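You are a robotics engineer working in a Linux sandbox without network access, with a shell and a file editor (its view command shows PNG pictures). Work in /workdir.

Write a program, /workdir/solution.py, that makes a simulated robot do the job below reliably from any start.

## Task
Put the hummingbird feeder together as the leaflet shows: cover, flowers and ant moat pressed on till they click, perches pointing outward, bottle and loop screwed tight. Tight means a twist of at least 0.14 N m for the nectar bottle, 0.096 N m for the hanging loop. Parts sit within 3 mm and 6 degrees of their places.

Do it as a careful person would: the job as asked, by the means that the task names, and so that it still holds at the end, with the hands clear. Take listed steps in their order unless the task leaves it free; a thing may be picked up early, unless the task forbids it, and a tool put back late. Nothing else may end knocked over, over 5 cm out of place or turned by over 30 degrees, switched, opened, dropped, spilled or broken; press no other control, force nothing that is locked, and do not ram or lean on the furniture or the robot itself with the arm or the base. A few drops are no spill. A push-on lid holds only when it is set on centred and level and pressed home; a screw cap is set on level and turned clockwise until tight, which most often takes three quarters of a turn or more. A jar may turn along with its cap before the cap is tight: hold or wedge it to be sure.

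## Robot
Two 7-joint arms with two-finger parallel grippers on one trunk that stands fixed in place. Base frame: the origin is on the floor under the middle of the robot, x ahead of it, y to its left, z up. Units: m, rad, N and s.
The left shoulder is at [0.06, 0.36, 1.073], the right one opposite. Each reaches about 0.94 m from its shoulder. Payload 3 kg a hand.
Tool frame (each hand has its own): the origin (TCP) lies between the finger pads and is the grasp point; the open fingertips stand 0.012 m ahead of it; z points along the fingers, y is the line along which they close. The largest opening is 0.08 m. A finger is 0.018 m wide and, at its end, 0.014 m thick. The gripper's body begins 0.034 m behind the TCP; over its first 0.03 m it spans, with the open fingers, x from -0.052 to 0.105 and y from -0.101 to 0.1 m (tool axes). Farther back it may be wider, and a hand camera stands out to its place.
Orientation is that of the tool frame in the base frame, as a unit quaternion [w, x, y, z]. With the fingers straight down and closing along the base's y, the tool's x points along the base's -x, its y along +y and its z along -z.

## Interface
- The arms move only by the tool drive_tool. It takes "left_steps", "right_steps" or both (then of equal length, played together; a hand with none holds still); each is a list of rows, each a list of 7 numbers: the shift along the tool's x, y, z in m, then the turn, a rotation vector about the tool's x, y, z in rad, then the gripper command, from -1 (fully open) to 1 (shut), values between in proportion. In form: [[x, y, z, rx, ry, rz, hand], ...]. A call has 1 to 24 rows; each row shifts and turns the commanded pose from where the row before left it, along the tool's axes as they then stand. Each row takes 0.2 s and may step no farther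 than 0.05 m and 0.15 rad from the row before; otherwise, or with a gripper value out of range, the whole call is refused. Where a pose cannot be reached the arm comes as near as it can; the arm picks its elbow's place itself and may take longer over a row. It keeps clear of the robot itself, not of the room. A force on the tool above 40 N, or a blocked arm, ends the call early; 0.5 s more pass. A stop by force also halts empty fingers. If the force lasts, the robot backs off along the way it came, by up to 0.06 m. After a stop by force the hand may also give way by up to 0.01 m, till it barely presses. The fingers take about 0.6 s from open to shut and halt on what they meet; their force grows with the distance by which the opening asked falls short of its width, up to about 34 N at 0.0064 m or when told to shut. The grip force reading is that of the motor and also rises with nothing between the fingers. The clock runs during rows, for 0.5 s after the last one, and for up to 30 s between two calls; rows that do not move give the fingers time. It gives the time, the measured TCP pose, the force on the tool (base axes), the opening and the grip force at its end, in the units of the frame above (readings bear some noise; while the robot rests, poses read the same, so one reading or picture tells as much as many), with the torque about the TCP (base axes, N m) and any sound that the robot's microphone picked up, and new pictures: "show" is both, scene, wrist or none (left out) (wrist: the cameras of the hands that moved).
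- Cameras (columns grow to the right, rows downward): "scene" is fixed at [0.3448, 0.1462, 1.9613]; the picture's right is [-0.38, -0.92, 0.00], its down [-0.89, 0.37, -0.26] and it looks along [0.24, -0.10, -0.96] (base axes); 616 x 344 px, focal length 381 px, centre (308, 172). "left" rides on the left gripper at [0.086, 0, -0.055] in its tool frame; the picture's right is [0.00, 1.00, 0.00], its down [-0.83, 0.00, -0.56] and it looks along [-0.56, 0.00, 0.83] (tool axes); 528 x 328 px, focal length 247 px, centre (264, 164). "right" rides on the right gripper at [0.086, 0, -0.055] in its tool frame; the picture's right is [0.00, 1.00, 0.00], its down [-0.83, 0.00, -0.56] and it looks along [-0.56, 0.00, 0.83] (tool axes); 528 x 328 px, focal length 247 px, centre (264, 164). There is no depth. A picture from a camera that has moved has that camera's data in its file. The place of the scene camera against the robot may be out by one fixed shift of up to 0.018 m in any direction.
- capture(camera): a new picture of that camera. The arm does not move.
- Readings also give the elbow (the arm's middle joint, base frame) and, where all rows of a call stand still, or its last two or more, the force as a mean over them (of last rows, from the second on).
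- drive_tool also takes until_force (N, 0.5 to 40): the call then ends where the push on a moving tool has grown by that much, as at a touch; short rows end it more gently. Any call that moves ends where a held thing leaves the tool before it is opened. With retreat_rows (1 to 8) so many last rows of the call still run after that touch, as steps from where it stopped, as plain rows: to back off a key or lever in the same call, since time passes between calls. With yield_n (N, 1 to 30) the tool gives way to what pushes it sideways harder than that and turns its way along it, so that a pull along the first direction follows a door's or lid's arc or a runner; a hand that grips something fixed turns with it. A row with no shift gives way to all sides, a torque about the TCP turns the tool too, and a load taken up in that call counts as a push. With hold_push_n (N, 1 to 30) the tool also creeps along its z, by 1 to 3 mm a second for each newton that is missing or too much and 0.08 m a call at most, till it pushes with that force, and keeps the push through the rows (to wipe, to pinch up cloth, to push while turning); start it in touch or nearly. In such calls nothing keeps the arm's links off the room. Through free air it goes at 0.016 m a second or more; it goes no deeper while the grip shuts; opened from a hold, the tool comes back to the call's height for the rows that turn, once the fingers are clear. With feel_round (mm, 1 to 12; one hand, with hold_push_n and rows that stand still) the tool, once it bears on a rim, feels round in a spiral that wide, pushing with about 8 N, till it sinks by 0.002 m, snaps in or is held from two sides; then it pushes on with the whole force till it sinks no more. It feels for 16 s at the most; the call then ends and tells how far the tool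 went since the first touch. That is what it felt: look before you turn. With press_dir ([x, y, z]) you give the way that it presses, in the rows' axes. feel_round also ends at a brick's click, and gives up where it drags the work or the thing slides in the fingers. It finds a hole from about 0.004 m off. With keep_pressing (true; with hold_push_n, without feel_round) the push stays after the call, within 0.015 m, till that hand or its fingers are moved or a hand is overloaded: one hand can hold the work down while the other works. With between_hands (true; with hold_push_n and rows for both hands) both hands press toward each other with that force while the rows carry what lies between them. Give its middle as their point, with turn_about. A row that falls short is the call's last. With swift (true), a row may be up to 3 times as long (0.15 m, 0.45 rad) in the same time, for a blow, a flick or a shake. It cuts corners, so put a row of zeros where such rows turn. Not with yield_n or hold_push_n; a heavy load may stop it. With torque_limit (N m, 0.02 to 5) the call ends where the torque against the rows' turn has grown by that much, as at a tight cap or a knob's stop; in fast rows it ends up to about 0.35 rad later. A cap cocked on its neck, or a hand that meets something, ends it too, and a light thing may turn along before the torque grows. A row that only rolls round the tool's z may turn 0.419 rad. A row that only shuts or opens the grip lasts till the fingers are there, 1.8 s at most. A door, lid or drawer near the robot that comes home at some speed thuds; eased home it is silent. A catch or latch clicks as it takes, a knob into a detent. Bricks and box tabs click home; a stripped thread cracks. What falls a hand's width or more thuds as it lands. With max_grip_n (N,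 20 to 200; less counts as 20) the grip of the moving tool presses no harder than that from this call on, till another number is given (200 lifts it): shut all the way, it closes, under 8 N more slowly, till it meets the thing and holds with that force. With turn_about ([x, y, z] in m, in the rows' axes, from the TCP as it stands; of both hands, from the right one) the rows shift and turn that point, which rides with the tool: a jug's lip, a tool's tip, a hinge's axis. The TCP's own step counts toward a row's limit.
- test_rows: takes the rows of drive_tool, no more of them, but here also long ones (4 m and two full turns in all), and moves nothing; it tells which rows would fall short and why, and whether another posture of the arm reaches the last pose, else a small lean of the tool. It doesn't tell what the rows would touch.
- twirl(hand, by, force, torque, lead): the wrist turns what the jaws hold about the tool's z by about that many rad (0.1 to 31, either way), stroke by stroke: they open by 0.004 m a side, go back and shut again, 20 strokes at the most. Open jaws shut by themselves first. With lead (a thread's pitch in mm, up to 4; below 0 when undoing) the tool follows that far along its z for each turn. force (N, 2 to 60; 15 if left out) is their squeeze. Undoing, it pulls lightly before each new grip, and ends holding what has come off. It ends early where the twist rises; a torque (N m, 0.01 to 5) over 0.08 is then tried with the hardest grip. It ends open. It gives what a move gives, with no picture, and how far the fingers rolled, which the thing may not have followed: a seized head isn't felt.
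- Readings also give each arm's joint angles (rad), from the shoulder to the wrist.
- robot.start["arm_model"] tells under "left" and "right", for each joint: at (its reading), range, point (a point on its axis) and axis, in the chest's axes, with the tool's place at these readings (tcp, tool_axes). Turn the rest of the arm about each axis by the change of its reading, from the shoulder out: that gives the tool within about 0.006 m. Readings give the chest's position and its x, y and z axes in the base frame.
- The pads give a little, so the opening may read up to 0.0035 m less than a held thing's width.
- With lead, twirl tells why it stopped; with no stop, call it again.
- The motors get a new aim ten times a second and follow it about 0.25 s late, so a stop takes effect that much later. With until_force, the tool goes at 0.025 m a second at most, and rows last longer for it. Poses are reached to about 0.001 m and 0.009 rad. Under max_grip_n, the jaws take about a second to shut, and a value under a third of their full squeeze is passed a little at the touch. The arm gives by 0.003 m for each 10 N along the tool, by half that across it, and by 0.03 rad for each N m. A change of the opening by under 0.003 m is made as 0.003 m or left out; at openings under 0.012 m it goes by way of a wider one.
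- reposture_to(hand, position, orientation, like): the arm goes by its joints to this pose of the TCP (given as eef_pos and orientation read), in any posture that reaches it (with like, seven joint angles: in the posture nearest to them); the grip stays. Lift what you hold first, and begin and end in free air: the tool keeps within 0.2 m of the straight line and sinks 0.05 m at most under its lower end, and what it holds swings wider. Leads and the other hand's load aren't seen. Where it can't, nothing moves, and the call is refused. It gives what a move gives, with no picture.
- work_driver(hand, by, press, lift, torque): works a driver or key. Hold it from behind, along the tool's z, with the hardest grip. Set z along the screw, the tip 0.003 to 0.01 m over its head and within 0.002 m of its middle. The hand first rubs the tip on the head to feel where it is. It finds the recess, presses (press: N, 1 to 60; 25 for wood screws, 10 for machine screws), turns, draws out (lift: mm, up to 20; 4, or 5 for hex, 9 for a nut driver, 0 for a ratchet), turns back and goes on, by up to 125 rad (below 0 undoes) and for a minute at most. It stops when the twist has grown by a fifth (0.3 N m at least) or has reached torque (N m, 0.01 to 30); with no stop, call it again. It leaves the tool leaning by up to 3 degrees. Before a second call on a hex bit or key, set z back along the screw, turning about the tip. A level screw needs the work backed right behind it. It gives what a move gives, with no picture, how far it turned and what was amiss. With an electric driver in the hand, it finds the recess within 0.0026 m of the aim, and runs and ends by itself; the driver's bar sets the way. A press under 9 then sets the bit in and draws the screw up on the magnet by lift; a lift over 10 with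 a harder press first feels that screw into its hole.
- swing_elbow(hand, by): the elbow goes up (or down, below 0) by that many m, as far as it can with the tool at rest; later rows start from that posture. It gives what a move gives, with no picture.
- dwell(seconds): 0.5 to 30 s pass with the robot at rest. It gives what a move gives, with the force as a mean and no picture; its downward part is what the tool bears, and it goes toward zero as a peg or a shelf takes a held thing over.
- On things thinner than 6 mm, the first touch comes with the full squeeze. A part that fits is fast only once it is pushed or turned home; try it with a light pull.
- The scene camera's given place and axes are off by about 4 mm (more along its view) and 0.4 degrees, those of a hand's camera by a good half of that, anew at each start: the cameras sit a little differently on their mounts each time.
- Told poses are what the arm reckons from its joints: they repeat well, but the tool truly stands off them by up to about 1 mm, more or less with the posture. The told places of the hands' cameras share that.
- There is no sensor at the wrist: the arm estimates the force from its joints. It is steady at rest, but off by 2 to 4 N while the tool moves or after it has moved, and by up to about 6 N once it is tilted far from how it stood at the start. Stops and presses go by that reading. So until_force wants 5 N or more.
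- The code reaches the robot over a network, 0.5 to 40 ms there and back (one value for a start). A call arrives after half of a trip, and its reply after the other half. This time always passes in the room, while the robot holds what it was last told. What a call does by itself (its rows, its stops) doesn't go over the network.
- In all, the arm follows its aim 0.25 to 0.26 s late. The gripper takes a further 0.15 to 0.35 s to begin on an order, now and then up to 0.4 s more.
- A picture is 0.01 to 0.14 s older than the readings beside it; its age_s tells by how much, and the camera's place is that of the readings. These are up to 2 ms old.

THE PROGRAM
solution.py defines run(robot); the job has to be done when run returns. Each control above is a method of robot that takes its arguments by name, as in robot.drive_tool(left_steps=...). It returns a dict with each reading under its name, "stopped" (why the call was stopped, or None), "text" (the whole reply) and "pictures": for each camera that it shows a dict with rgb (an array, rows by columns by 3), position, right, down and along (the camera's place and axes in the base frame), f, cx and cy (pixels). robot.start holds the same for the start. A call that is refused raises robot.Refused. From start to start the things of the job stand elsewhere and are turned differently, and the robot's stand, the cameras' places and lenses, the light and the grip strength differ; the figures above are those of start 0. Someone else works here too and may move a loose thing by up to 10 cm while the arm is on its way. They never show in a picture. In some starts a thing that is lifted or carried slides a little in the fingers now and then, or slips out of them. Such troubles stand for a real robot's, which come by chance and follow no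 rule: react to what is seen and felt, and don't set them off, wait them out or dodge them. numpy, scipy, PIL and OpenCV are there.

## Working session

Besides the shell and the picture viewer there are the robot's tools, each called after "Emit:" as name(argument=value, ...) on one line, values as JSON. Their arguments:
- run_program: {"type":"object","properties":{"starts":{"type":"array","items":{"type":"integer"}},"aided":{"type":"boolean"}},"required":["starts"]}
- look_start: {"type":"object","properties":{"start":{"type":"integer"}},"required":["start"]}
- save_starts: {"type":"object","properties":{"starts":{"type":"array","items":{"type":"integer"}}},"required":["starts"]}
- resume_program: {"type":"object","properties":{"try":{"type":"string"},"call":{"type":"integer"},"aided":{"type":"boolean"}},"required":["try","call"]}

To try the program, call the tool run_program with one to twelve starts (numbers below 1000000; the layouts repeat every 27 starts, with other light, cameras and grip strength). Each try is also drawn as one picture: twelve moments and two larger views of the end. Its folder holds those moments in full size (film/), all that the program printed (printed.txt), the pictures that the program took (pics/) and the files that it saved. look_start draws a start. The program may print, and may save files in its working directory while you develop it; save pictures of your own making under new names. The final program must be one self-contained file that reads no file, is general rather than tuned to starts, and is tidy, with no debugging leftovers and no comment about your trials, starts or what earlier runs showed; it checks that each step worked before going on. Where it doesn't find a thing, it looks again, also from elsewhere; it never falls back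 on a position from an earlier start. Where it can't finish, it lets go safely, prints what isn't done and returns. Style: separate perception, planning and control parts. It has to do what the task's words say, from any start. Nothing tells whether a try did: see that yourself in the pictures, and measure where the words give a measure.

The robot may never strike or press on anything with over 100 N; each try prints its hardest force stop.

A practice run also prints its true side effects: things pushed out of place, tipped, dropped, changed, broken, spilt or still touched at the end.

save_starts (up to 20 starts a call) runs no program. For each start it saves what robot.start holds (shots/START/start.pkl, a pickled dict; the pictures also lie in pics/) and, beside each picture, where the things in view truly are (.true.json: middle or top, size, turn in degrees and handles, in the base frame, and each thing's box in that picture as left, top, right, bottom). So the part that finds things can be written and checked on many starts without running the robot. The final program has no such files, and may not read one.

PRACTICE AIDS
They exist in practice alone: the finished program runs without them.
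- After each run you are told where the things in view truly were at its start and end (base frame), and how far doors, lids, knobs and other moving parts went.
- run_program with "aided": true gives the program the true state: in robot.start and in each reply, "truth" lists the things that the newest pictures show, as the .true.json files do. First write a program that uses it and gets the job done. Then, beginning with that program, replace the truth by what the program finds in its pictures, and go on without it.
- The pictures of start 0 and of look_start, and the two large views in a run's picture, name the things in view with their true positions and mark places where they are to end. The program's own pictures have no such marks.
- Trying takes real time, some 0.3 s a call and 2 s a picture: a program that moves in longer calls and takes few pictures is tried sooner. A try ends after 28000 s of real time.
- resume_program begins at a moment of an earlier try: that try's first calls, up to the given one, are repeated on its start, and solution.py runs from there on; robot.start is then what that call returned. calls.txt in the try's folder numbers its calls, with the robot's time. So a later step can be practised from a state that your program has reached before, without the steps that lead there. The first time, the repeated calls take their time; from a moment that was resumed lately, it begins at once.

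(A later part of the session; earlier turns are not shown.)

```bash
cd /workdir/dev; wc -l src/*; cat src/00_geometry.py src/10_parts.py
```

```text
   118 src/00_geometry.py
   190 src/10_parts.py
   857 src/20_perception.py
   611 src/30_planning.py
   152 src/40_control.py
   380 src/50_job.py
  2308 total
"""Puts the hummingbird feeder together in the order of its leaflet.

Perception  finds the top, the leaflet and the parts in the hand cameras' pictures.
Planning    chooses grasps, places and ways that the arms reach and that touch nothing else.
Control     moves the arms, picks, presses and screws, and checks every step.

Lengths are in metres and angles in degrees. A pose is a 4 x 4 matrix.
"""
import contextlib
import itertools
import math
from collections import Counter, namedtuple
from functools import cache, cached_property

import cv2
import numpy as np
from scipy.spatial import ConvexHull, KDTree
from scipy.spatial.transform import Rotation

# ======================================================================================
# Geometry
# ======================================================================================

X, Y, Z = np.eye(3)


def frame(position=(0, 0, 0), axes=np.eye(3)):
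    pose = np.eye(4)
    pose[:3, :3], pose[:3, 3] = axes, position
    return pose


def rotation(vector):
    """The rotation matrix of a rotation vector given in rad."""
    return cv2.Rodrigues(np.asarray(vector, float))[0]


def rotation_vector(axes):
    return Rotation.from_matrix(axes).as_rotvec()


def turn(axis, angle):
    return frame(axes=rotation(axis * math.radians(angle)))


def inverse(pose):
    return np.linalg.inv(pose)


def moved(pose, points):
    return points @ pose[:3, :3].T + pose[:3, 3]


def shifted(pose, shift):
    return frame(shift) @ pose


def raised(pose, height):
    return shifted(pose, height * Z)


def turned(pose, angle, centre=None):
    """The pose turned about the vertical through a centre, by default its own origin."""
    centre = pose[:3, 3] if centre is None else centre
    return frame(centre) @ turn(Z, angle) @ frame(-centre) @ pose


def azimuth(vector):
    return math.degrees(math.atan2(vector[1], vector[0]))


def polar(radius, angle):
    return radius * np.array([math.cos(math.radians(angle)), math.sin(math.radians(angle)), 0])


def wrapped(angle, period=360):
    return (angle + period / 2) % period - period / 2


def unit(vector):
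    return vector / max(np.linalg.norm(vector), 1e-12)


def angle_between(a, b):
    return math.degrees(math.acos(np.clip(unit(a) @ unit(b), -1, 1)))


def apart(a, b):
    """The horizontal distance between two points."""
    return math.hypot(a[0] - b[0], a[1] - b[1])


def within(pose, other, distance, angle):
    change = inverse(pose) @ other
    return np.linalg.norm(change[:3, 3]) < distance and np.linalg.norm(rotation_vector(change[:3, :3])) < math.radians(angle)


def box(xs, ys, zs):
    return np.array(list(itertools.product(xs, ys, zs)), float)


def lathe(profile, sides=48):
    """Points on the rings (radius, height) of a body of revolution."""
    a = np.arange(sides) * 2 * np.pi / sides
    return np.vstack([np.c_[r * np.cos(a), r * np.sin(a), np.full(sides, z)] for r, z in profile])


def capsule(a, b, radius):
    k = np.arange(48) + 0.5
    z = 1 - k / 24
    ball = radius * np.c_[np.sqrt(1 - z * z) * np.cos(2.4 * k), np.sqrt(1 - z * z) * np.sin(2.4 * k), z]
    return np.vstack([ball + a, ball + b])


def around(points, count):
    return [moved(turn(Z, 360 * k / count), points) for k in range(count)]


# ======================================================================================
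# The parts of the kit and the gripper
# ======================================================================================

# A convex piece. Only the outlines of sharp pieces are used to measure a pose.
Solid = namedtuple("Solid", "points colour sharp", defaults=[True])

TAB_RADIUS = 0.0738     # of the square pegs on the base's four tabs
PEG_RADIUS = 0.046      # of the four round pegs on the cover
PEG = lathe([(0.0035, 0.010), (0.0035, 0.017)], 24) + PEG_RADIUS * X
SOCKET = lathe([(0.0245, 0.010), (0.0245, 0.027)])      # of the cover, for the bottle
RING_HEIGHT = 0.0252    # of the middle of the loop's ring over the mouth of its nut
RING = [RING_HEIGHT * Z + 0.0115 * np.array([math.cos(a), 0, math.sin(a)]) for a in np.arange(17) * np.pi / 8]


class Kind:
    """A kind of part. Its origin is the middle of its underside as it sits in the feeder."""

    def __init__(self, name, count, colour, symmetry, solids, rest=np.eye(4), spins=(0,), hollow=None):
        self.name, self.count, self.colour, self.solids = name, count, colour, solids
        self.symmetry = symmetry    # the turn after which it looks the same as it lies; 0 if round
        self.rest = rest            # its pose as it lies, from the point of the top under its middle
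        self.spins = spins          # the turns about its own axis in which it lies as well
        self.hollow = hollow        # tells by radius and height where the fingers can reach into it
        self.points = np.vstack([solid.points for solid in solids])
        self.radius = np.linalg.norm(moved(rest, self.points)[:, :2], axis=1).max()

    @cached_property
    def cloud(self):
        """Points a few millimetres apart that fill the part."""
        random = np.random.default_rng(0)
        mixed = [self.points]
        for solid in self.solids:
            a, b = solid.points[random.integers(len(solid.points), size=(2, 3000))]
            mixed.append(a + (b - a) * random.random((3000, 1)))
        mixed = np.vstack(mixed)
        if self.hollow:
            mixed = mixed[~self.hollow(np.hypot(mixed[:, 0], mixed[:, 1]), mixed[:, 2])]
        step = 0.003 if self.radius < 0.035 else 0.007
        return mixed[np.unique(np.round(mixed / step), axis=0, return_index=True)[1]]

    @cached_property
    def middle(self):
        return self.cloud.mean(axis=0)

    @cached_property
    def rests(self):
        return np.array([self.rest @ turn(Z, spin) for spin in self.spins])

    def lean(self, up):
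        """How far the part is from lying as it should, when these directions of its own frame point up."""
        return np.degrees(np.arccos(np.clip(up @ self.rests[:, 2, :3].T, -1, 1).max(axis=-1)))

    def toppled(self, ups):
        """The directions that point up once the part, let go with some others up, has come to rest."""
        hull = self.points[ConvexHull(self.points).vertices] - self.middle
        for _ in range(100):
            lowest = hull[(ups @ hull.T).argmin(axis=1)]
            lever = lowest - ups * (lowest * ups).sum(axis=1, keepdims=True)
            ups = ups + 0.03 * lever / (np.linalg.norm(lever, axis=1, keepdims=True) + 0.0005)
            ups /= np.linalg.norm(ups, axis=1, keepdims=True)
        return ups

    def laid(self, pose, height):
        """The nearest pose in which the part lies as it should on a top at some height."""
        rest = self.rests[(self.rests[:, 2, :3] @ pose[2, :3]).argmax()]
        level = turn(Z, azimuth((pose @ inverse(rest))[:3, 0])) @ self.rest
        return shifted(level, (moved(pose, self.middle) - moved(level, self.middle)) * (X + Y) + height * Z)


BASE = Kind("base", 1, "red", 90, [
    Solid(lathe([(0.062, 0.025), (0.062, 0.0257)], 96), "red"),
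    Solid(lathe([(0.056, 0.001), (0.0612, 0.010), (0.0615, 0.024)]), "red", False),
    *(Solid(tab, "red") for tab in around(box((0.05, 0.0812), (-0.0074, 0.0074), (0, 0.0059)), 4)),
    *(Solid(peg, "red") for peg in around(box((-0.0028, 0.0028), (-0.0028, 0.0028), (0.006, 0.0169))
                                          + TAB_RADIUS * X, 4))],
    hollow=lambda radius, height: (height > 0.002) & (radius < 0.054 + 0.2 * height))
PERCH = Kind("perch", 4, "black", 360, [
    Solid(box((-0.0067, 0.0067), (-0.0068, 0.0068), (0.0002, 0.0166)), "black"),
    Solid(box((0, 0.0265), (-0.0021, 0.0021), (0.0004, 0.0045)), "black"),
    Solid(capsule((0.0265, -0.0155, 0.0025), (0.0265, 0.0155, 0.0025), 0.0025), "black")])
COVER = Kind("cover", 1, "red", 0, [
    Solid(lathe([(0.0628, 0.007), (0.0628, 0.008)], 96), "red"),
    Solid(lathe([(0.058, 0.001), (0.061, 0.010)]), "red", False),
    Solid(SOCKET, "red", False),
    *(Solid(peg, "red", False) for peg in around(PEG, 4))])
FLOWER = Kind("flower", 4, "yellow", 72, [
    Solid(lathe([(0.0088, 0.0003), (0.0088, 0.0113)], 32), "yellow"),
    *(Solid(petal, "yellow") for petal in around(lathe([(0.006, 0.0123), (0.006, 0.0141)], 24) + 0.0076 * X, 5))])
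BOTTLE = Kind("bottle", 1, "clear", 360, [
    Solid(lathe([(0.0212, 0), (0.0212, 0.0194)]), "clear"),
    Solid(lathe([(0.0212, 0.0194), (0.028, 0.0306), (0.028, 0.0932), (0.0209, 0.1059)]), "clear"),
    Solid(lathe([(0.0136, 0.1059), (0.0136, 0.1085)]), "red"),
    Solid(lathe([(0.0035, 0.1085), (0.0035, 0.118)], 24), "red")],
    rest=frame((-0.059, 0, 0.0277)) @ turn(Y, 90), spins=range(0, 360, 5))
MOAT = Kind("moat", 1, "green", 0, [
    Solid(lathe([(0.0216, 0), (0.024, 0.0043), (0.0249, 0.011), (0.0258, 0.0234)], 64), "green"),
    Solid(lathe([(0.003, 0.026), (0.003, 0.035)], 16), "metal", False)])
LOOP = Kind("loop", 1, "black", 360, [
    Solid(lathe([(0.0098, 0), (0.0098, 0.0113)], 24), "black"),
    *(Solid(capsule(a, b, 0.0026), "black") for a, b in zip(RING, RING[1:]))],
    rest=frame((-0.018, 0, 0.0133)) @ turn(Y, 106) @ turn(Z, 90), spins=(0, 12, -12, 24, -24, 180, 192, 168, 204, 156))
KINDS = (BASE, PERCH, COVER, FLOWER, BOTTLE, MOAT, LOOP)

# How a part joins the one it sits on. Lead, entry and rest are its heights over its seat when it first meets that
# part, when it has surely found its way, and when it has slid on. From there it is left, or pressed till it
# clicks, or screwed down by a depth in so many turns under a press.
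Joint = namedtuple("Joint", "onto lead entry rest clicks depth turns press", defaults=[0, False, 0, 0, 0])
JOINTS = {PERCH: Joint(BASE, 0.0116, 0.003),
          COVER: Joint(BASE, 0.008, 0.005, 0.002, clicks=True),
          FLOWER: Joint(COVER, 0.0075, 0.0045, 0.0015, clicks=True),
          BOTTLE: Joint(COVER, 0.0092, 0.0046, depth=0.008, turns=2, press=22),
          MOAT: Joint(BOTTLE, 0.0105, 0.006, 0.0013, clicks=True),
          LOOP: Joint(MOAT, 0.007, 0.004, depth=0.003, turns=3, press=16)}


def seats(kind):
    """The poses at which a part may be put on, in the frame of the part it sits on."""
    if kind is PERCH:
        return [turn(Z, angle) @ frame((TAB_RADIUS, 0, 0.006)) for angle in range(0, 360, 90)]
    if kind is COVER:       # a little anticlockwise, as it gives way when the bottle is tightened
        return [frame(0.022 * Z) @ turn(Z, angle + 1.5) for angle in range(0, 360, 90)]
    if kind is FLOWER:
        return [frame(polar(PEG_RADIUS, angle) + 0.0095 * Z) @ turn(Z, petal)
                for angle in range(0, 360, 90) for petal in range(0, 360, 72)]
    height = {BOTTLE: 0.018, MOAT: 0.1075, LOOP: 0.029}[kind]
    return [frame(height * Z) @ turn(Z, angle) for angle in range(0, 360, 15)]


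class Part:
    def __init__(self, kind, pose, doubtful=False):
        self.kind, self.pose = kind, pose
        self.doubtful = doubtful    # whether it may have fallen since it was last seen from close by
        self.askew = False          # whether it lies on the wrong side, or on another part

    @property
    def position(self):
        return self.pose[:3, 3]

    @property
    def middle(self):
        return moved(self.pose, self.kind.middle)

    @property
    def cloud(self):
        return moved(self.pose, self.kind.cloud)

    @property
    def footing(self):
        """For a part that lies on the top: the level frame under its middle."""
        return self.pose @ inverse(self.kind.rest)

    @property
    def spot(self):
        """For a part that lies on the top: the point under the middle of its bulk."""
        return np.append(self.middle[:2], self.footing[2, 3])

    def solids(self):
        return [solid._replace(points=moved(self.pose, solid.points)) for solid in self.kind.solids]


CAMERA = np.array([0.086, 0, -0.055])       # in the tool's frame
CAMERA_AIM = np.array([-0.562, 0, 0.827])
FULL_OPENING, SHUT = 0.08, 0.001


def finger_shapes(opening):
    """The fingers' pads and shanks as convex pieces in the tool's frame."""
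    pad = box((-0.0095, 0.0095), (-0.0005, 0.0145), (-0.0065, 0.0125))
    shank = np.vstack([box((-0.01, 0.01), (0.007, 0.016), (-0.004,)),
                       box((-0.011, 0.011), (0.011, 0.028), (-0.02, -0.04))])
    return [(piece + opening / 2 * Y) * (1, side, 1) for piece in (pad, shank) for side in (-1, 1)]


def gripper_boxes(opening):
    """The gripper as boxes [box, axis, low or high] in the tool's frame; the first two are the pads."""
    half = opening / 2
    fingers = [((-0.009, 0.009), sorted((side * (half + inner), side * (half + outer))), span)
               for inner, outer, span in ((0, 0.014, (-0.006, 0.012)), (0.008, 0.026, (-0.034, -0.008)))
               for side in (-1, 1)]
    return np.array(fingers + [
        ((-0.021, 0.021), (-0.101, 0.101), (-0.066, -0.034)),       # body
        ((-0.032, 0.032), (-0.101, 0.101), (-0.107, -0.066)),
        ((-0.052, -0.020), (-0.019, 0.019), (-0.078, -0.042)),      # box on its back
        ((0.073, 0.106), (-0.015, 0.015), (-0.078, -0.044)),        # camera
        ((0.030, 0.080), (-0.005, 0.005), (-0.097, -0.065)),        # camera's stalk
        ((-0.025, 0.025), (-0.090, 0.090), (-0.150, -0.107)),       # wrist
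        ((-0.046, 0.046), (-0.046, 0.046), (-0.270, -0.107))])
```

```bash
cd /workdir/dev; cat src/20_perception.py
```

```text
# ======================================================================================
# Perception
# ======================================================================================

class Trouble(Exception):
    """A step that cannot be done as things stand."""


class View:
    """A picture of a hand camera, with the pose of the camera and of the fingers in it."""

    def __init__(self, rgb, focal, centre, camera, fingers):
        self.rgb, self.focal, self.camera, self.fingers = rgb, focal, camera, fingers
        self.centre = np.array(centre) - 0.5
        self.white = np.median(rgb[::4, ::4].reshape(-1, 3), axis=0)

    @property
    def eye(self):
        return self.camera[:3, 3]

    def local(self, points):
        return (points - self.eye) @ self.camera[:3, :3]

    def project(self, points):
        local = self.local(points)
        return local[..., :2] / np.maximum(local[..., 2:], 0.005) * self.focal + self.centre

    def rays(self, pixels):
        return np.c_[(pixels - self.centre) / self.focal, np.ones(len(pixels))] @ self.camera[:3, :3].T

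    def at_height(self, pixels, height):
        rays = self.rays(pixels)
        return self.eye + rays * ((height - self.eye[2]) / np.minimum(rays[:, 2:], -1e-3))

    def shows(self, pixels, border=2):
        return ((pixels >= border) & (pixels < np.array(self.rgb.shape[1::-1]) - 1 - border)).all(axis=-1)

    def silhouette(self, shape):
        """Pixels that span what lies in front of the camera of a convex shape."""
        depth = self.local(shape)[:, 2:] - 0.02
        front = depth[:, 0] > 0
        a, b, depth_a, depth_b = shape[front, None], shape[~front], depth[front, None], depth[~front]
        cuts = a + (b - a) * depth_a / (depth_a - depth_b)
        return self.project(np.vstack([shape[front], cuts.reshape(-1, 3)]))

    def mask(self, shapes, grow=0):
        return fill(self.rgb.shape[:2], [self.silhouette(shape) for shape in shapes], grow)

    @cached_property
    def finger_mask(self):
        return self.mask(self.fingers, grow=2)

    def sees(self, point, top):
        column, row = pixel = self.project(point).round().astype(int)
        return self.shows(pixel, 10) and not (self.finger_mask | self.mask([top.leaflet]))[row, column]

    def balance_on(self, top):
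        """Takes the colour of the top as white."""
        pixels = self.project(top.free_points)
        pixels = pixels[self.shows(pixels)].round().astype(int)
        pixels = pixels[~self.finger_mask[pixels[:, 1], pixels[:, 0]]]
        colours = self.rgb[pixels[:, 1], pixels[:, 0]].astype(float)
        colours = colours[colours.min(axis=1, initial=255) > 0.55 * colours.max(axis=1, initial=0)]
        if len(colours) > 30:
            self.white = np.median(colours, axis=0)
            self.__dict__.pop("balanced", None)

    @cached_property
    def balanced(self):
        return cv2.GaussianBlur(self.rgb.astype(np.float32), (0, 0), 0.6) / np.maximum(self.white, 1).astype(np.float32)


def fill(size, polygons, grow=0):
    """The mask of the convex hulls of some sets of pixels."""
    mask = np.zeros(size, np.uint8)
    for pixels in filter(len, polygons):
        corners = np.round(np.clip(pixels, -8000, 8000) * 16).astype(np.int32)
        cv2.fillConvexPoly(mask, cv2.convexHull(corners), 1, cv2.LINE_8, 4)
    if grow:
        mask = cv2.dilate(mask, disc(grow))
    return mask.astype(bool)


def disc(radius):
    return cv2.getStructuringElement(cv2.MORPH_ELLIPSE, (2 * radius + 1,) * 2)


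def sample(image, pixels):
    pixels = pixels.astype(np.float32)
    return cv2.remap(image, pixels[..., 0], pixels[..., 1], cv2.INTER_LINEAR, borderMode=cv2.BORDER_REPLICATE)


def contrast(colours, colour):
    """A measure that is higher on a thing of this colour than beside it."""
    r, g, b = np.moveaxis(colours, -1, 0)
    if colour == "black":
        return colours.min(axis=-1) - 2 * colours.max(axis=-1)
    return {"red": r - g, "yellow": g - b, "green": 0.5 * g - r, "clear": 2.5 * b - 1.5 * r}[colour]


def hue_maps(image):
    """For red, yellow and green: from -1 where the image is not of that colour to 1 where it is."""
    r, g, b = cv2.split(image)
    redness, yellowness = (r - g) / (r + g + 0.08), (g - b) / (g + b + 0.08)
    maps = {"red": redness - 0.40, "green": -redness - 0.14,
            "yellow": np.minimum(yellowness - 0.33, 0.16 - np.abs(redness - 0.08))}
    return {colour: np.clip(value / 0.07, -1, 1) for colour, value in maps.items()}


# ---------------------------------------------------------------- the top and the leaflet

LEAFLET_WIDTH, LEAFLET_HEIGHT = 0.42, 0.27


class Top:
    """The top of the dresser: a level rectangle with a wall behind it and the leaflet on it."""

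    WALL_GAP = 0.012

    def __init__(self, pose, depth, width, leaflet):
        self.pose = pose                    # at the front right corner, x to the back, y to the left
        self.size = np.array([depth, width])
        self.leaflet = leaflet              # the corners of the sheet, foot first

    @property
    def height(self):
        return self.pose[2, 3]

    def local(self, points):
        return (points - self.pose[:3, 3]) @ self.pose[:3, :3]

    def inset(self, points):
        """How far points lie within the edges."""
        local = self.local(points)[..., :2]
        return np.minimum(local, self.size - local).min(axis=-1)

    def leaflet_gap(self, points):
        """How far points lie from the part of the top that the leaflet stands over."""
        corners, local = self.local(self.leaflet)[:, :2], self.local(points)[..., :2]
        return np.linalg.norm(local - np.clip(local, corners.min(axis=0), corners.max(axis=0)), axis=-1)

    def grid(self, step):
        xs, ys = (np.arange(step, size, step) for size in self.size)
        return moved(self.pose, box(xs, ys, (0,)))

    @cached_property
    def free_points(self):
        points = self.grid(0.01)
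        return points[self.leaflet_gap(points) > 0.01]

    @cached_property
    def leaflet_cloud(self):
        """Points on the sheet, on the plate that it stands on and about the prop behind its middle."""
        foot_a, foot_b, head_b, head_a = self.leaflet
        sheet = np.linspace(np.linspace(foot_a, foot_b, 43), np.linspace(head_a, head_b, 43), 34)
        plate = sheet * (1, 1, 0) + (self.height + 0.002) * Z
        prop = np.linspace(plate, sheet, 16)[:, :, 8:-8]
        return np.vstack([points.reshape(-1, 3) for points in (sheet, plate, prop[:, :, [0, -1]], prop[:, -1])])


def triangulate_marks(views):
    """Points in space whose marks are recognised in two views."""
    finder, matcher = cv2.SIFT_create(contrastThreshold=0.02), cv2.BFMatcher()
    marks = [finder.detectAndCompute(cv2.cvtColor(view.rgb, cv2.COLOR_RGB2GRAY), (~view.finger_mask).astype(np.uint8))
             for view in views]
    points = [np.zeros((0, 3))]
    for (a, (keys_a, codes_a)), (b, (keys_b, codes_b)) in itertools.combinations(zip(views, marks), 2):
        if min(len(keys_a), len(keys_b)) < 3 or np.linalg.norm(a.eye - b.eye) < 0.08:
            continue
        pairs = [m for m, second in matcher.knnMatch(codes_a, codes_b, 2) if m.distance < 0.8 * second.distance]
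        if not pairs:
            continue
        rays_a = a.rays(np.array([keys_a[m.queryIdx].pt for m in pairs]))
        rays_b = b.rays(np.array([keys_b[m.trainIdx].pt for m in pairs]))
        across = np.cross(rays_a, rays_b)
        size = np.maximum((across ** 2).sum(axis=1), 1e-9)
        depth = (np.cross(b.eye - a.eye, rays_b) * across).sum(axis=1) / size
        miss = np.abs(across @ (b.eye - a.eye)) / np.sqrt(size)
        points.append((a.eye + rays_a * depth[:, None])[(miss < 0.006) & (depth > 0.1) & (depth < 1)])
    return np.vstack(points)


def brightness(views, points, hiding=()):
    """For each view the logarithm of the blue channel at a grid of points; not a number where they are unseen."""
    layers = []
    for view in views:
        pixels = view.project(points)
        hidden = sample((view.finger_mask | view.mask(hiding)).astype(np.float32), pixels) > 0
        layers.append(np.where(view.shows(pixels) & ~hidden, np.log(sample(view.balanced[..., 2], pixels) + 0.05), np.nan))
    return np.array(layers)


def fall_profile(layers, axis):
    """The mean fall of brightness along an axis of the grid, across each of its inner lines."""
    fall = np.moveaxis(layers, axis + 1, 0)
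    fall = np.clip(fall[:-2] - fall[2:], -0.6, 0.6)
    return np.nansum(fall, axis=(1, 2)) / (np.isfinite(fall).sum(axis=(1, 2)) + 40)


def find_sheet_plane(views):
    """A point and the normal of the leaning plane that holds the most marks: that of the leaflet."""
    points = triangulate_marks(views)
    best = np.zeros(len(points), bool)
    for a, b, c in np.random.default_rng(0).choice(points, (1500, 3)) if len(points) else ():
        normal = unit(np.cross(b - a, c - a))
        near = np.abs((points - a) @ normal) < 0.006
        if 0.3 < abs(normal[2]) < 0.9 and near.sum() > best.sum():
            best = near
    if best.sum() < 20:
        raise Trouble("the leaflet is not in sight")
    middle = points[best].mean(axis=0)
    return middle, np.linalg.svd(points[best] - middle, full_matrices=False)[2][2]


def find_top_height(views, middle, normal):
    """The height at which the yellow and green specks of different views fall on each other, off the leaflet's plane."""
    specks = []
    for view in views:
        maps = hue_maps(view.balanced)
        mask = ((maps["yellow"] > 0) | (maps["green"] > 0)) & ~view.finger_mask
        _, _, stats, centres = cv2.connectedComponentsWithStats(mask.astype(np.uint8))
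        specks.append(centres[1:][stats[1:, cv2.CC_STAT_AREA] > 25])
    heights = np.arange(0.5, min(view.eye[2] for view in views) - 0.15, 0.002)
    votes = np.zeros(len(heights))
    for k, height in enumerate(heights):
        points = [view.at_height(pixels, height) for view, pixels in zip(views, specks)]
        points = [some[np.abs((some - middle) @ normal) > 0.015] for some in points]
        for a, b in itertools.combinations(points, 2):
            votes[k] += np.exp(-((a[:, None] - b) ** 2).sum(axis=2) / 0.006 ** 2).sum()
    if votes.max() < 4:
        raise Trouble("the parts are not in sight")
    return heights[votes.argmax()] - 0.010


def find_leaflet(views, height, middle, normal):
    """The corners of the leaning sheet in its plane, a little oversize."""
    across = unit(np.cross(Z, normal))
    upward = np.cross(normal, across)
    middle = middle + upward * (height - middle[2]) / upward[2]
    sideways, slope = np.arange(-0.45, 0.45, 0.004), LEAFLET_HEIGHT / upward[2]
    points = middle + sideways[:, None, None] * across + np.linspace(0.1, 0.9, 30)[:, None] * slope * upward
    falls = np.abs(fall_profile(brightness(views, points), 0))
    span = round(LEAFLET_WIDTH / 0.004)
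    falls = np.convolve(falls, np.ones(3), "same")
    side = sideways[(falls[:-span] + falls[span:]).argmax() + 1]
    return np.array([middle + (side + s) * across + u * upward for s, u in (
        (-0.004, 0), (LEAFLET_WIDTH + 0.004, 0), (LEAFLET_WIDTH + 0.004, slope), (-0.004, slope))])


def find_top(views):
    """The top, whose edges are the first steps to the dark band on the way out from its middle."""
    plane = find_sheet_plane(views)
    height = find_top_height(views, *plane)
    leaflet = find_leaflet(views, height, *plane)
    foot = leaflet[:2].mean(axis=0)
    step, xs, ys = 0.003, np.arange(-0.5, 0.5, 0.003), np.arange(-1.0, 1.0, 0.003)

    def steps(yaw):
        points = moved(frame(foot) @ turn(Z, yaw), box(xs, ys, (0,)))
        return brightness(views, points.reshape(len(xs), len(ys), 3), [leaflet])

    def edge(falls, places, start, way):
        order = np.arange(len(falls))[::way]
        order = order[(places[order + 1] - start) * way > 0]
        strong = way * falls[order] > 0.5 * (way * falls[order]).max()
        first = order[strong.argmax():][:4]
        return places[first[(way * falls[first]).argmax()] + 1]

    lean = azimuth(leaflet[3] - leaflet[0])
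    near = np.abs(ys - np.clip(ys, -0.4, 0.1)) == 0
    yaw = max(lean + np.arange(-3, 3.1, 1.0), key=lambda a: -fall_profile(steps(a)[:, :, near], 0).min())
    layers = steps(yaw)
    front = edge(fall_profile(layers[:, :, near], 0), xs, -0.02, -1)
    falls = fall_profile(layers[:, (xs > front + 0.01) & (xs < -0.01)], 1)
    right, left = edge(falls, ys, 0, -1), edge(falls, ys, 0, 1)
    back = edge(fall_profile(layers[:, :, (ys > right + 0.01) & (ys < left - 0.01)], 0), xs, 0.05, 1)
    pose = frame(foot) @ turn(Z, yaw) @ frame((front, right, 0))
    return Top(pose, back - front + step, left - right, leaflet)


# ---------------------------------------------------------------- finding parts on the top

Match = namedtuple("Match", "score area seen shift")
Sighting = namedtuple("Sighting", "kind pose score quality weight")


class Plan:
    """A view thrown onto the plane of the top, with a map for each colour. Unseen ground counts as 0."""

    STEP, BORDER = 0.0015, 0.12

    def __init__(self, view, top, hiding=()):
        self.view, self.top = view, top
        xs, ys = (np.arange(-self.BORDER, size + self.BORDER, self.STEP) for size in top.size)
        points = moved(top.pose, np.stack(np.meshgrid(xs, ys, [0.0]), axis=-1)[:, :, 0])
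        pixels = view.project(points)
        hidden = view.finger_mask | view.mask([top.leaflet, *hiding], grow=2)
        self.seen = view.shows(pixels) & (sample(hidden.astype(np.float32), pixels) == 0)
        self.on_top = self.seen & (top.inset(points) > 0.003)
        image = sample(view.balanced, pixels)
        self.maps = {colour: cv2.dilate(value, np.ones((3, 3))) for colour, value in hue_maps(image).items()}
        coloured = cv2.dilate(np.maximum.reduce(list(self.maps.values())), disc(1)) > 0
        light = np.where(self.on_top, image.max(axis=2), 0)
        ground = cv2.morphologyEx(light, cv2.MORPH_CLOSE, np.ones((31, 31), np.uint8))
        self.maps["black"] = np.clip((0.55 - light / (ground + 0.01)) / 0.1, -1, 1) * (self.on_top & ~coloured)
        self.maps["clear"] = self._clear_map(image, coloured)
        self.maps = {colour: (value * self.seen).astype(np.float32) for colour, value in self.maps.items()}

    def _clear_map(self, image, coloured):
        """The bottle is bluer than the ground about it."""
        r, _, b = cv2.split(cv2.GaussianBlur(image, (0, 0), 1.5))
        blue = (b - r) / (b + r + 0.08)
        weight = (self.on_top & ~coloured & (b > 0.4)).astype(np.float32)
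        ground = 0
        for _ in range(3):
            ground = cv2.blur(blue * weight, (161, 161)) / (cv2.blur(weight, (161, 161)) + 1e-4)
            weight *= blue - ground < 0.02
        return np.where(coloured, -0.3, np.clip((blue - ground - 0.02) / 0.02, -1, 1))

    def cells(self, points):
        """Where points appear in the plan."""
        eye = self.view.eye
        scale = (self.top.height - eye[2]) / np.minimum(points[:, 2:] - eye[2], -0.005)
< truncated lines 324-603 >
...slid = fit_outlines([view], [Part(part.kind, raised(part.pose, -slide))], others, pivot,
                                (0.001, 0.0005, 0.002, 0.004, 0.06, 0.04), (8, 5, 3, 2, 2))
            if slid.support > max(fit.support + 0.1, 0.55):
                fit = slid._replace(motion=slid.motion @ frame(-slide * Z))
        if fit.support < 0.25:
            raise Trouble(f"the {part.kind.name} has shifted between the fingers")
    return fit.motion @ part.pose if fit.support > 0.4 else part.pose


# ---------------------------------------------------------------- parts that have fallen

class Traces:
    """Where some views show the colour of a kind of part that none of the other parts accounts for."""

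    def __init__(self, views, kind, others, top):
        self.views, self.kind, self.top = views, kind, top
        self.others = [other for other in others if other.kind.colour == kind.colour or other.kind not in (BASE, MOAT)]
        known = [solid.points for other in others for solid in other.solids() if solid.colour == kind.colour]
        known += [moved(other.pose, SOCKET) for other in others if other.kind is COVER]      # it is dark in there
        known.append(np.vstack([top.leaflet, top.leaflet * (X + Y) + top.height * Z]))      # and so it is under there
        self.supports = KDTree(np.vstack([top.leaflet_cloud, *(other.cloud for other in others)]))
        ground = [moved(top.pose, box((0.003, top.size[0] - 0.003), (0.003, top.size[1] - 0.003), (0,)))]
        self.maps = []
        for view in views:
            unknown = view.finger_mask | view.mask(known, grow=1)
            if kind.colour in ("black", "clear"):
                unknown |= ~view.mask(ground)
            likeness = cv2.dilate(self._likeness(view.balanced), np.ones((3, 3))) * ~unknown
            self.maps.append(np.pad(likeness[1:-1, 1:-1], 1).astype(np.float32))

    def _likeness(self, image):
        hues = hue_maps(image)
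        if self.kind.colour == "black":
            light = contrast(image, "black") * -1
            ground = cv2.morphologyEx(light, cv2.MORPH_CLOSE, np.ones((45, 45), np.uint8))
            return np.clip((0.53 - light / (ground + 0.01)) / 0.1, -1, -np.maximum(hues["green"], hues["red"]))
        if self.kind.colour == "clear":
            blue = (image[..., 2] - image[..., 0]) / (image[..., 2] + image[..., 0] + 0.08)
            return np.clip((cv2.GaussianBlur(blue, (0, 0), 2) - 0.02) / 0.02, -1, 1) * (hues["red"] < 0)
        return hues[self.kind.colour]

    def agreement(self, points, least=-1):
        """For each set of points, how well they fall on the traces."""
        scores = [np.maximum(sample(image, view.project(some)), least).mean(axis=1)
                  for some in np.array_split(points, len(points) // 5000 + 1) for view, image in zip(self.views, self.maps)]
        return np.hstack([np.mean(scores[k:k + len(self.views)], axis=0) for k in range(0, len(scores), len(self.views))])

    def clearance(self, points):
        """How far points are over the top, or from another thing if that is nearer."""
        return np.minimum(points[:, 2] - self.top.height, self.supports.query(points)[0])

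    def samples(self, count):
        """Some points of the part, from its middle."""
        return np.random.default_rng(0).choice(self.kind.cloud, count) - self.kind.middle

    def locate(self, places, count=1):
        """The places, well apart, at which the part's middle most likely is, however the part is turned."""
        spun = np.vstack(around(self.samples(12) @ self.kind.rest[:3, :3].T, 5))
        scores, found = self.agreement(places[:, None] + spun, least=-0.2), []
        for _ in range(count):
            found.append(places[scores.argmax()])
            scores[np.linalg.norm(places - found[-1], axis=1) < 0.03 + self.kind.radius] = -1
        return found

    def pose_near(self, guess):
        """The pose of the part near a guess, and the share of its outlines that supports it."""
        kind, steps = self.kind, np.arange(-0.036, 0.037, 0.004)
        places = guess.middle + box(steps, steps, steps)
        clearance = self.clearance(places)
        middle, = self.locate(places[(clearance > 0.002) & (clearance < 0.5 * kind.radius + 0.005)])
        attitudes = np.concatenate([Rotation.random(1200, random_state=0).as_matrix(),
                                    [(turn(Z, angle) @ kind.rest)[:3, :3] for angle in range(0, 360, 10)]])
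        shapes, middles = self.samples(70) @ attitudes.transpose(0, 2, 1), np.tile(middle, (len(attitudes), 1))
        floors = self.top.height - (attitudes[:, 2] @ (kind.points - kind.middle).T).min(axis=1)
        shifts = np.vstack([np.zeros(3), np.eye(3), -np.eye(3)])
        for step in (0.006, 0.003, 0.003, 0.0015, 0.0015):
            trials = middles + step * shifts[:, None]
            trials[..., 2] = np.maximum(trials[..., 2], floors)
            scores = np.array([self.agreement(shapes + some[:, None]) for some in trials])
            middles = trials[scores.argmax(axis=0), np.arange(len(attitudes))]
        best = np.argsort(-scores.max(axis=0))[:16]
        found = []
        for pose in [guess.pose, *(frame(middles[k], attitudes[k]) @ frame(-kind.middle) for k in best)]:
            fit = fit_outlines(self.views, [Part(kind, pose)], self.others, frame(moved(pose, kind.middle)),
                               (0.005,) * 3 + (0.3,) * 3, (6, 4, 3, 2, 2))
            adrift = abs(self.clearance(moved(fit.motion @ pose, kind.cloud)).min())
            found.append((fit.motion @ pose, fit.support * min(fit.points / 100, 1) - 50 * max(adrift - 0.003, 0)))
        return max(found, key=lambda item: item[1])


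# ---------------------------------------------------------------- keeping track of the parts

class Scene:
    """What is known of the top and of the parts on it."""

    def __init__(self, top):
        self.top = top
        self.loose = []
        self.feeder = []    # the parts that are in place, the base first
        self.site = None    # where the feeder is to stand

    def others(self, *parts):
        return [part for part in self.loose + self.feeder if part not in parts]

    def fitted(self, *kinds):
        return [part for part in self.feeder if part.kind in kinds]

    def lying(self, kind):
        return [part for part in self.loose if part.kind is kind]

    def free_seats(self, kind):
        if kind is BASE:    # its tabs square to the edges of the top
            return [frame(self.site, self.top.pose[:3, :3]) @ turn(Z, angle) for angle in range(0, 360, 90)]
        poses = [onto.pose @ seat for onto in self.fitted(JOINTS[kind].onto) for seat in seats(kind)]
        return [pose for pose in poses if all(apart(pose[:3, 3], part.position) > 0.02 for part in self.fitted(kind))]

    def skew(self, perch):
        """By how much a perch is turned on its peg from pointing straight out."""
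        return wrapped(azimuth(perch.pose[:3, 0]) - azimuth(self.feeder[0].pose[:3, 0]), 90)

    def count_in(self, part):
        self.loose.remove(part)
        self.feeder.append(part)

    def count_out(self, part):
        self.feeder.remove(part)
        self.loose.append(part)
        part.doubtful = True

    def foreseen(self, kind):
        """The scene as it will be when a kind of part is due."""
        scene = Scene(self.top)
        scene.site, scene.feeder = self.site, list(self.feeder)
        scene.loose = [part for part in self.loose if KINDS.index(part.kind) >= KINDS.index(kind)]
        for earlier in KINDS[:KINDS.index(kind)]:
            for _ in self.lying(earlier):
                scene.feeder.append(Part(earlier, scene.free_seats(earlier)[0]))
        return scene

    def move_feeder(self, motion):
        for part in self.feeder:
            part.pose = motion @ part.pose
        self.site = self.feeder[0].position

    def take_stock(self, views):
        """Finds the feeder and all loose parts in views from above."""
        for view in views:
            view.balance_on(self.top)
        plans = [Plan(view, self.top) for view in views]
        if self.feeder:
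            sighting = max((plan.identify(self.feeder, spot, 0.03, 90) for plan in plans
                            for spot in [self.site, *plan.patches("red")]), key=lambda item: item.weight)
            self.move_feeder(sighting.pose @ inverse(self.feeder[0].pose))
            for plan in plans:
                plan.blot_out(self.feeder)
        latest = self.feeder[1:][-1:]   # it may have come off again
        wanted = {kind: kind.count - len(set(self.fitted(kind)) - set(latest)) for kind in KINDS}
        known, self.loose = self.loose, merge([sighting for plan in plans for sighting in plan.sightings()], wanted)
        if latest and len(self.lying(latest[0].kind)) == wanted[latest[0].kind]:
            self.feeder.pop()
        for part in self.loose if self.site is not None else ():
            part.doubtful = not any(other.kind is part.kind and not other.doubtful and not other.askew
                                    and apart(other.middle, part.middle) < 0.012 for other in known)

    def missing(self):
        return [kind for kind in KINDS for _ in range(kind.count - len(self.lying(kind) + self.fitted(kind)))]

    def find_strays(self, views):
        """Looks for the missing parts on the top and on the other parts, lying any way up."""
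        for kind in self.missing():
            grid = self.top.grid(0.005)
            grounds = np.vstack([grid[self.top.leaflet_gap(grid) > 0], *(part.cloud for part in self.others())])
            middle, found = moved(kind.rest, kind.middle), []
            for place in Traces(views, kind, self.others(), self.top).locate(grounds + middle[2] * Z, 6):
                guess = Part(kind, shifted(kind.rest, place - middle))
                nearest = sorted((view for view in views if view.sees(place, self.top)),
                                 key=lambda view: np.linalg.norm(view.eye - place))[:4]
                if len(nearest) > 1:
                    found.append(Traces(nearest, kind, self.others(), self.top).pose_near(guess))
            pose, support = max(found, key=lambda item: item[1], default=(None, 0))
            if support < 0.3:
                raise Trouble(f"a {kind.name} is not in sight")
            self.loose.append(Part(kind, pose, doubtful=True))

    def inspect(self, views, part):
        """Finds out from several sides how a part lies that may have fallen."""
        kind, others = part.kind, self.others(part)
        pose, support = Traces(views, kind, others, self.top).pose_near(part) if len(views) > 1 else (None, 0)
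        part.pose, part.doubtful = pose if support > 0.3 else part.pose, False
        part.askew = support > 0.3 and bool(
            kind.lean(part.pose[2, :3]) > 11 or part.cloud[:, 2].min() > self.top.height + 0.006
            or any(other.kind.hollow and apart(other.middle, part.middle) < 0.06 for other in others))
        if not part.askew:
            part.pose = kind.laid(part.pose, self.top.height)
        elif kind in JOINTS and not JOINTS[kind].clicks and any(
                within(seat, part.pose, 0.0035, 11) for seat in self.free_seats(kind)):     # it has dropped into place
            part.pose = frame(part.position) @ turn(Z, azimuth(part.pose[:3, 0]))
            self.count_in(part)

    def measure(self, view, part):
        """Measures the pose of a lying part from close by, and corrects the places of its neighbours."""
        others = self.others(part)
        if part.askew:
            fit = fit_outlines([view], [part], Traces([], part.kind, others, self.top).others, frame(part.middle),
                               (0.003, 0.003, 0.0005, 0.03, 0.03, 0.08), (5, 3, 2, 2))
            pose, evidence = fit.motion @ part.pose, fit.support + 0.3 if fit.points > 30 else 1
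        else:
            plan = Plan(view, self.top, [solid.points for fitted in self.feeder for solid in fitted.solids()])
            for other in self.loose:
                if other is not part and not other.askew and apart(other.middle, part.middle) < 0.2:
                    match = plan.match([other], 0.012)
                    if match.seen > 0.8 * match.area and match.score > 0.4 * match.area and np.linalg.norm(match.shift) > 0.002:
                        other.pose = shifted(other.pose, match.shift)
            pose, evidence = match_closely(plan, part, others)
        if evidence < (0.42 if part.kind is BOTTLE else 0.55):
            raise Trouble(f"the {part.kind.name} is not where it was")
        part.pose = pose
        if part.kind is COVER and not part.askew:
            part.pose = turned(part.pose, find_peg_turn([view], part, others, np.arange(-45.0, 45.0))[0])

    def measure_feeder(self, view, guide, held=()):
        """Measures where the feeder stands, going by one of its parts; tells by how much it has turned."""
        base, before = self.feeder[0], self.feeder[0].pose
        if guide.kind in (BASE, COVER):
            hiding = [solid.points for part in [*held, *self.fitted(BOTTLE, MOAT, LOOP)] for solid in part.solids()]
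            sighting = Plan(view, self.top, hiding).identify(self.fitted(BASE, PERCH, COVER, FLOWER), base.position, 0.012, 90)
            motion = sighting.pose @ inverse(before)
            if sighting.quality > 0.3 and not within(before, sighting.pose, 0.003, 4):
                self.move_feeder(motion)
            parts, spread = self.fitted(BASE, COVER, FLOWER), (0.003, 0.003, 0, 0, 0, 0.05)
        else:
            parts, spread = [guide], (0.003, 0.003, 0.0003, 0, 0, 0)
        fit = fit_outlines([view], parts, self.others(*parts), guide.pose, spread)
        if fit.points > 30:
            if fit.support < 0.3:
                self.move_feeder(before @ inverse(base.pose))
                raise Trouble("the feeder is not where it was")
            self.move_feeder(fit.motion)
        return azimuth((base.pose @ inverse(before))[:3, 0])

    def confirm(self, view, part):
        """Checks that a part stands in the feeder as it should, and measures how it is turned there."""
        self.measure_feeder(view, self.fitted(JOINTS[part.kind].onto)[0] if part.kind in JOINTS else part)
        others = self.others(part)
        fit = fit_outlines([view], [part], others, part.pose, (0.001, 0.001, 0.0005, 0, 0, 0.1), (5, 3, 2, 2))
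        if fit.points > 30 and fit.support < 0.3 and not (part.kind in JOINTS and JOINTS[part.kind].clicks):
            if part.kind in (PERCH, LOOP):
                self.count_out(part)
            raise Trouble(f"the {part.kind.name} is not seen in its place")
        if part.kind is COVER:
            part.pose = turned(part.pose, find_peg_turn([view], part, others, np.arange(-12, 12, 0.5))[0])
        elif part.kind in (PERCH, FLOWER, LOOP) and fit.support > 0.4:
            part.pose = turned(part.pose, azimuth(fit.motion[:3, 0]))
```

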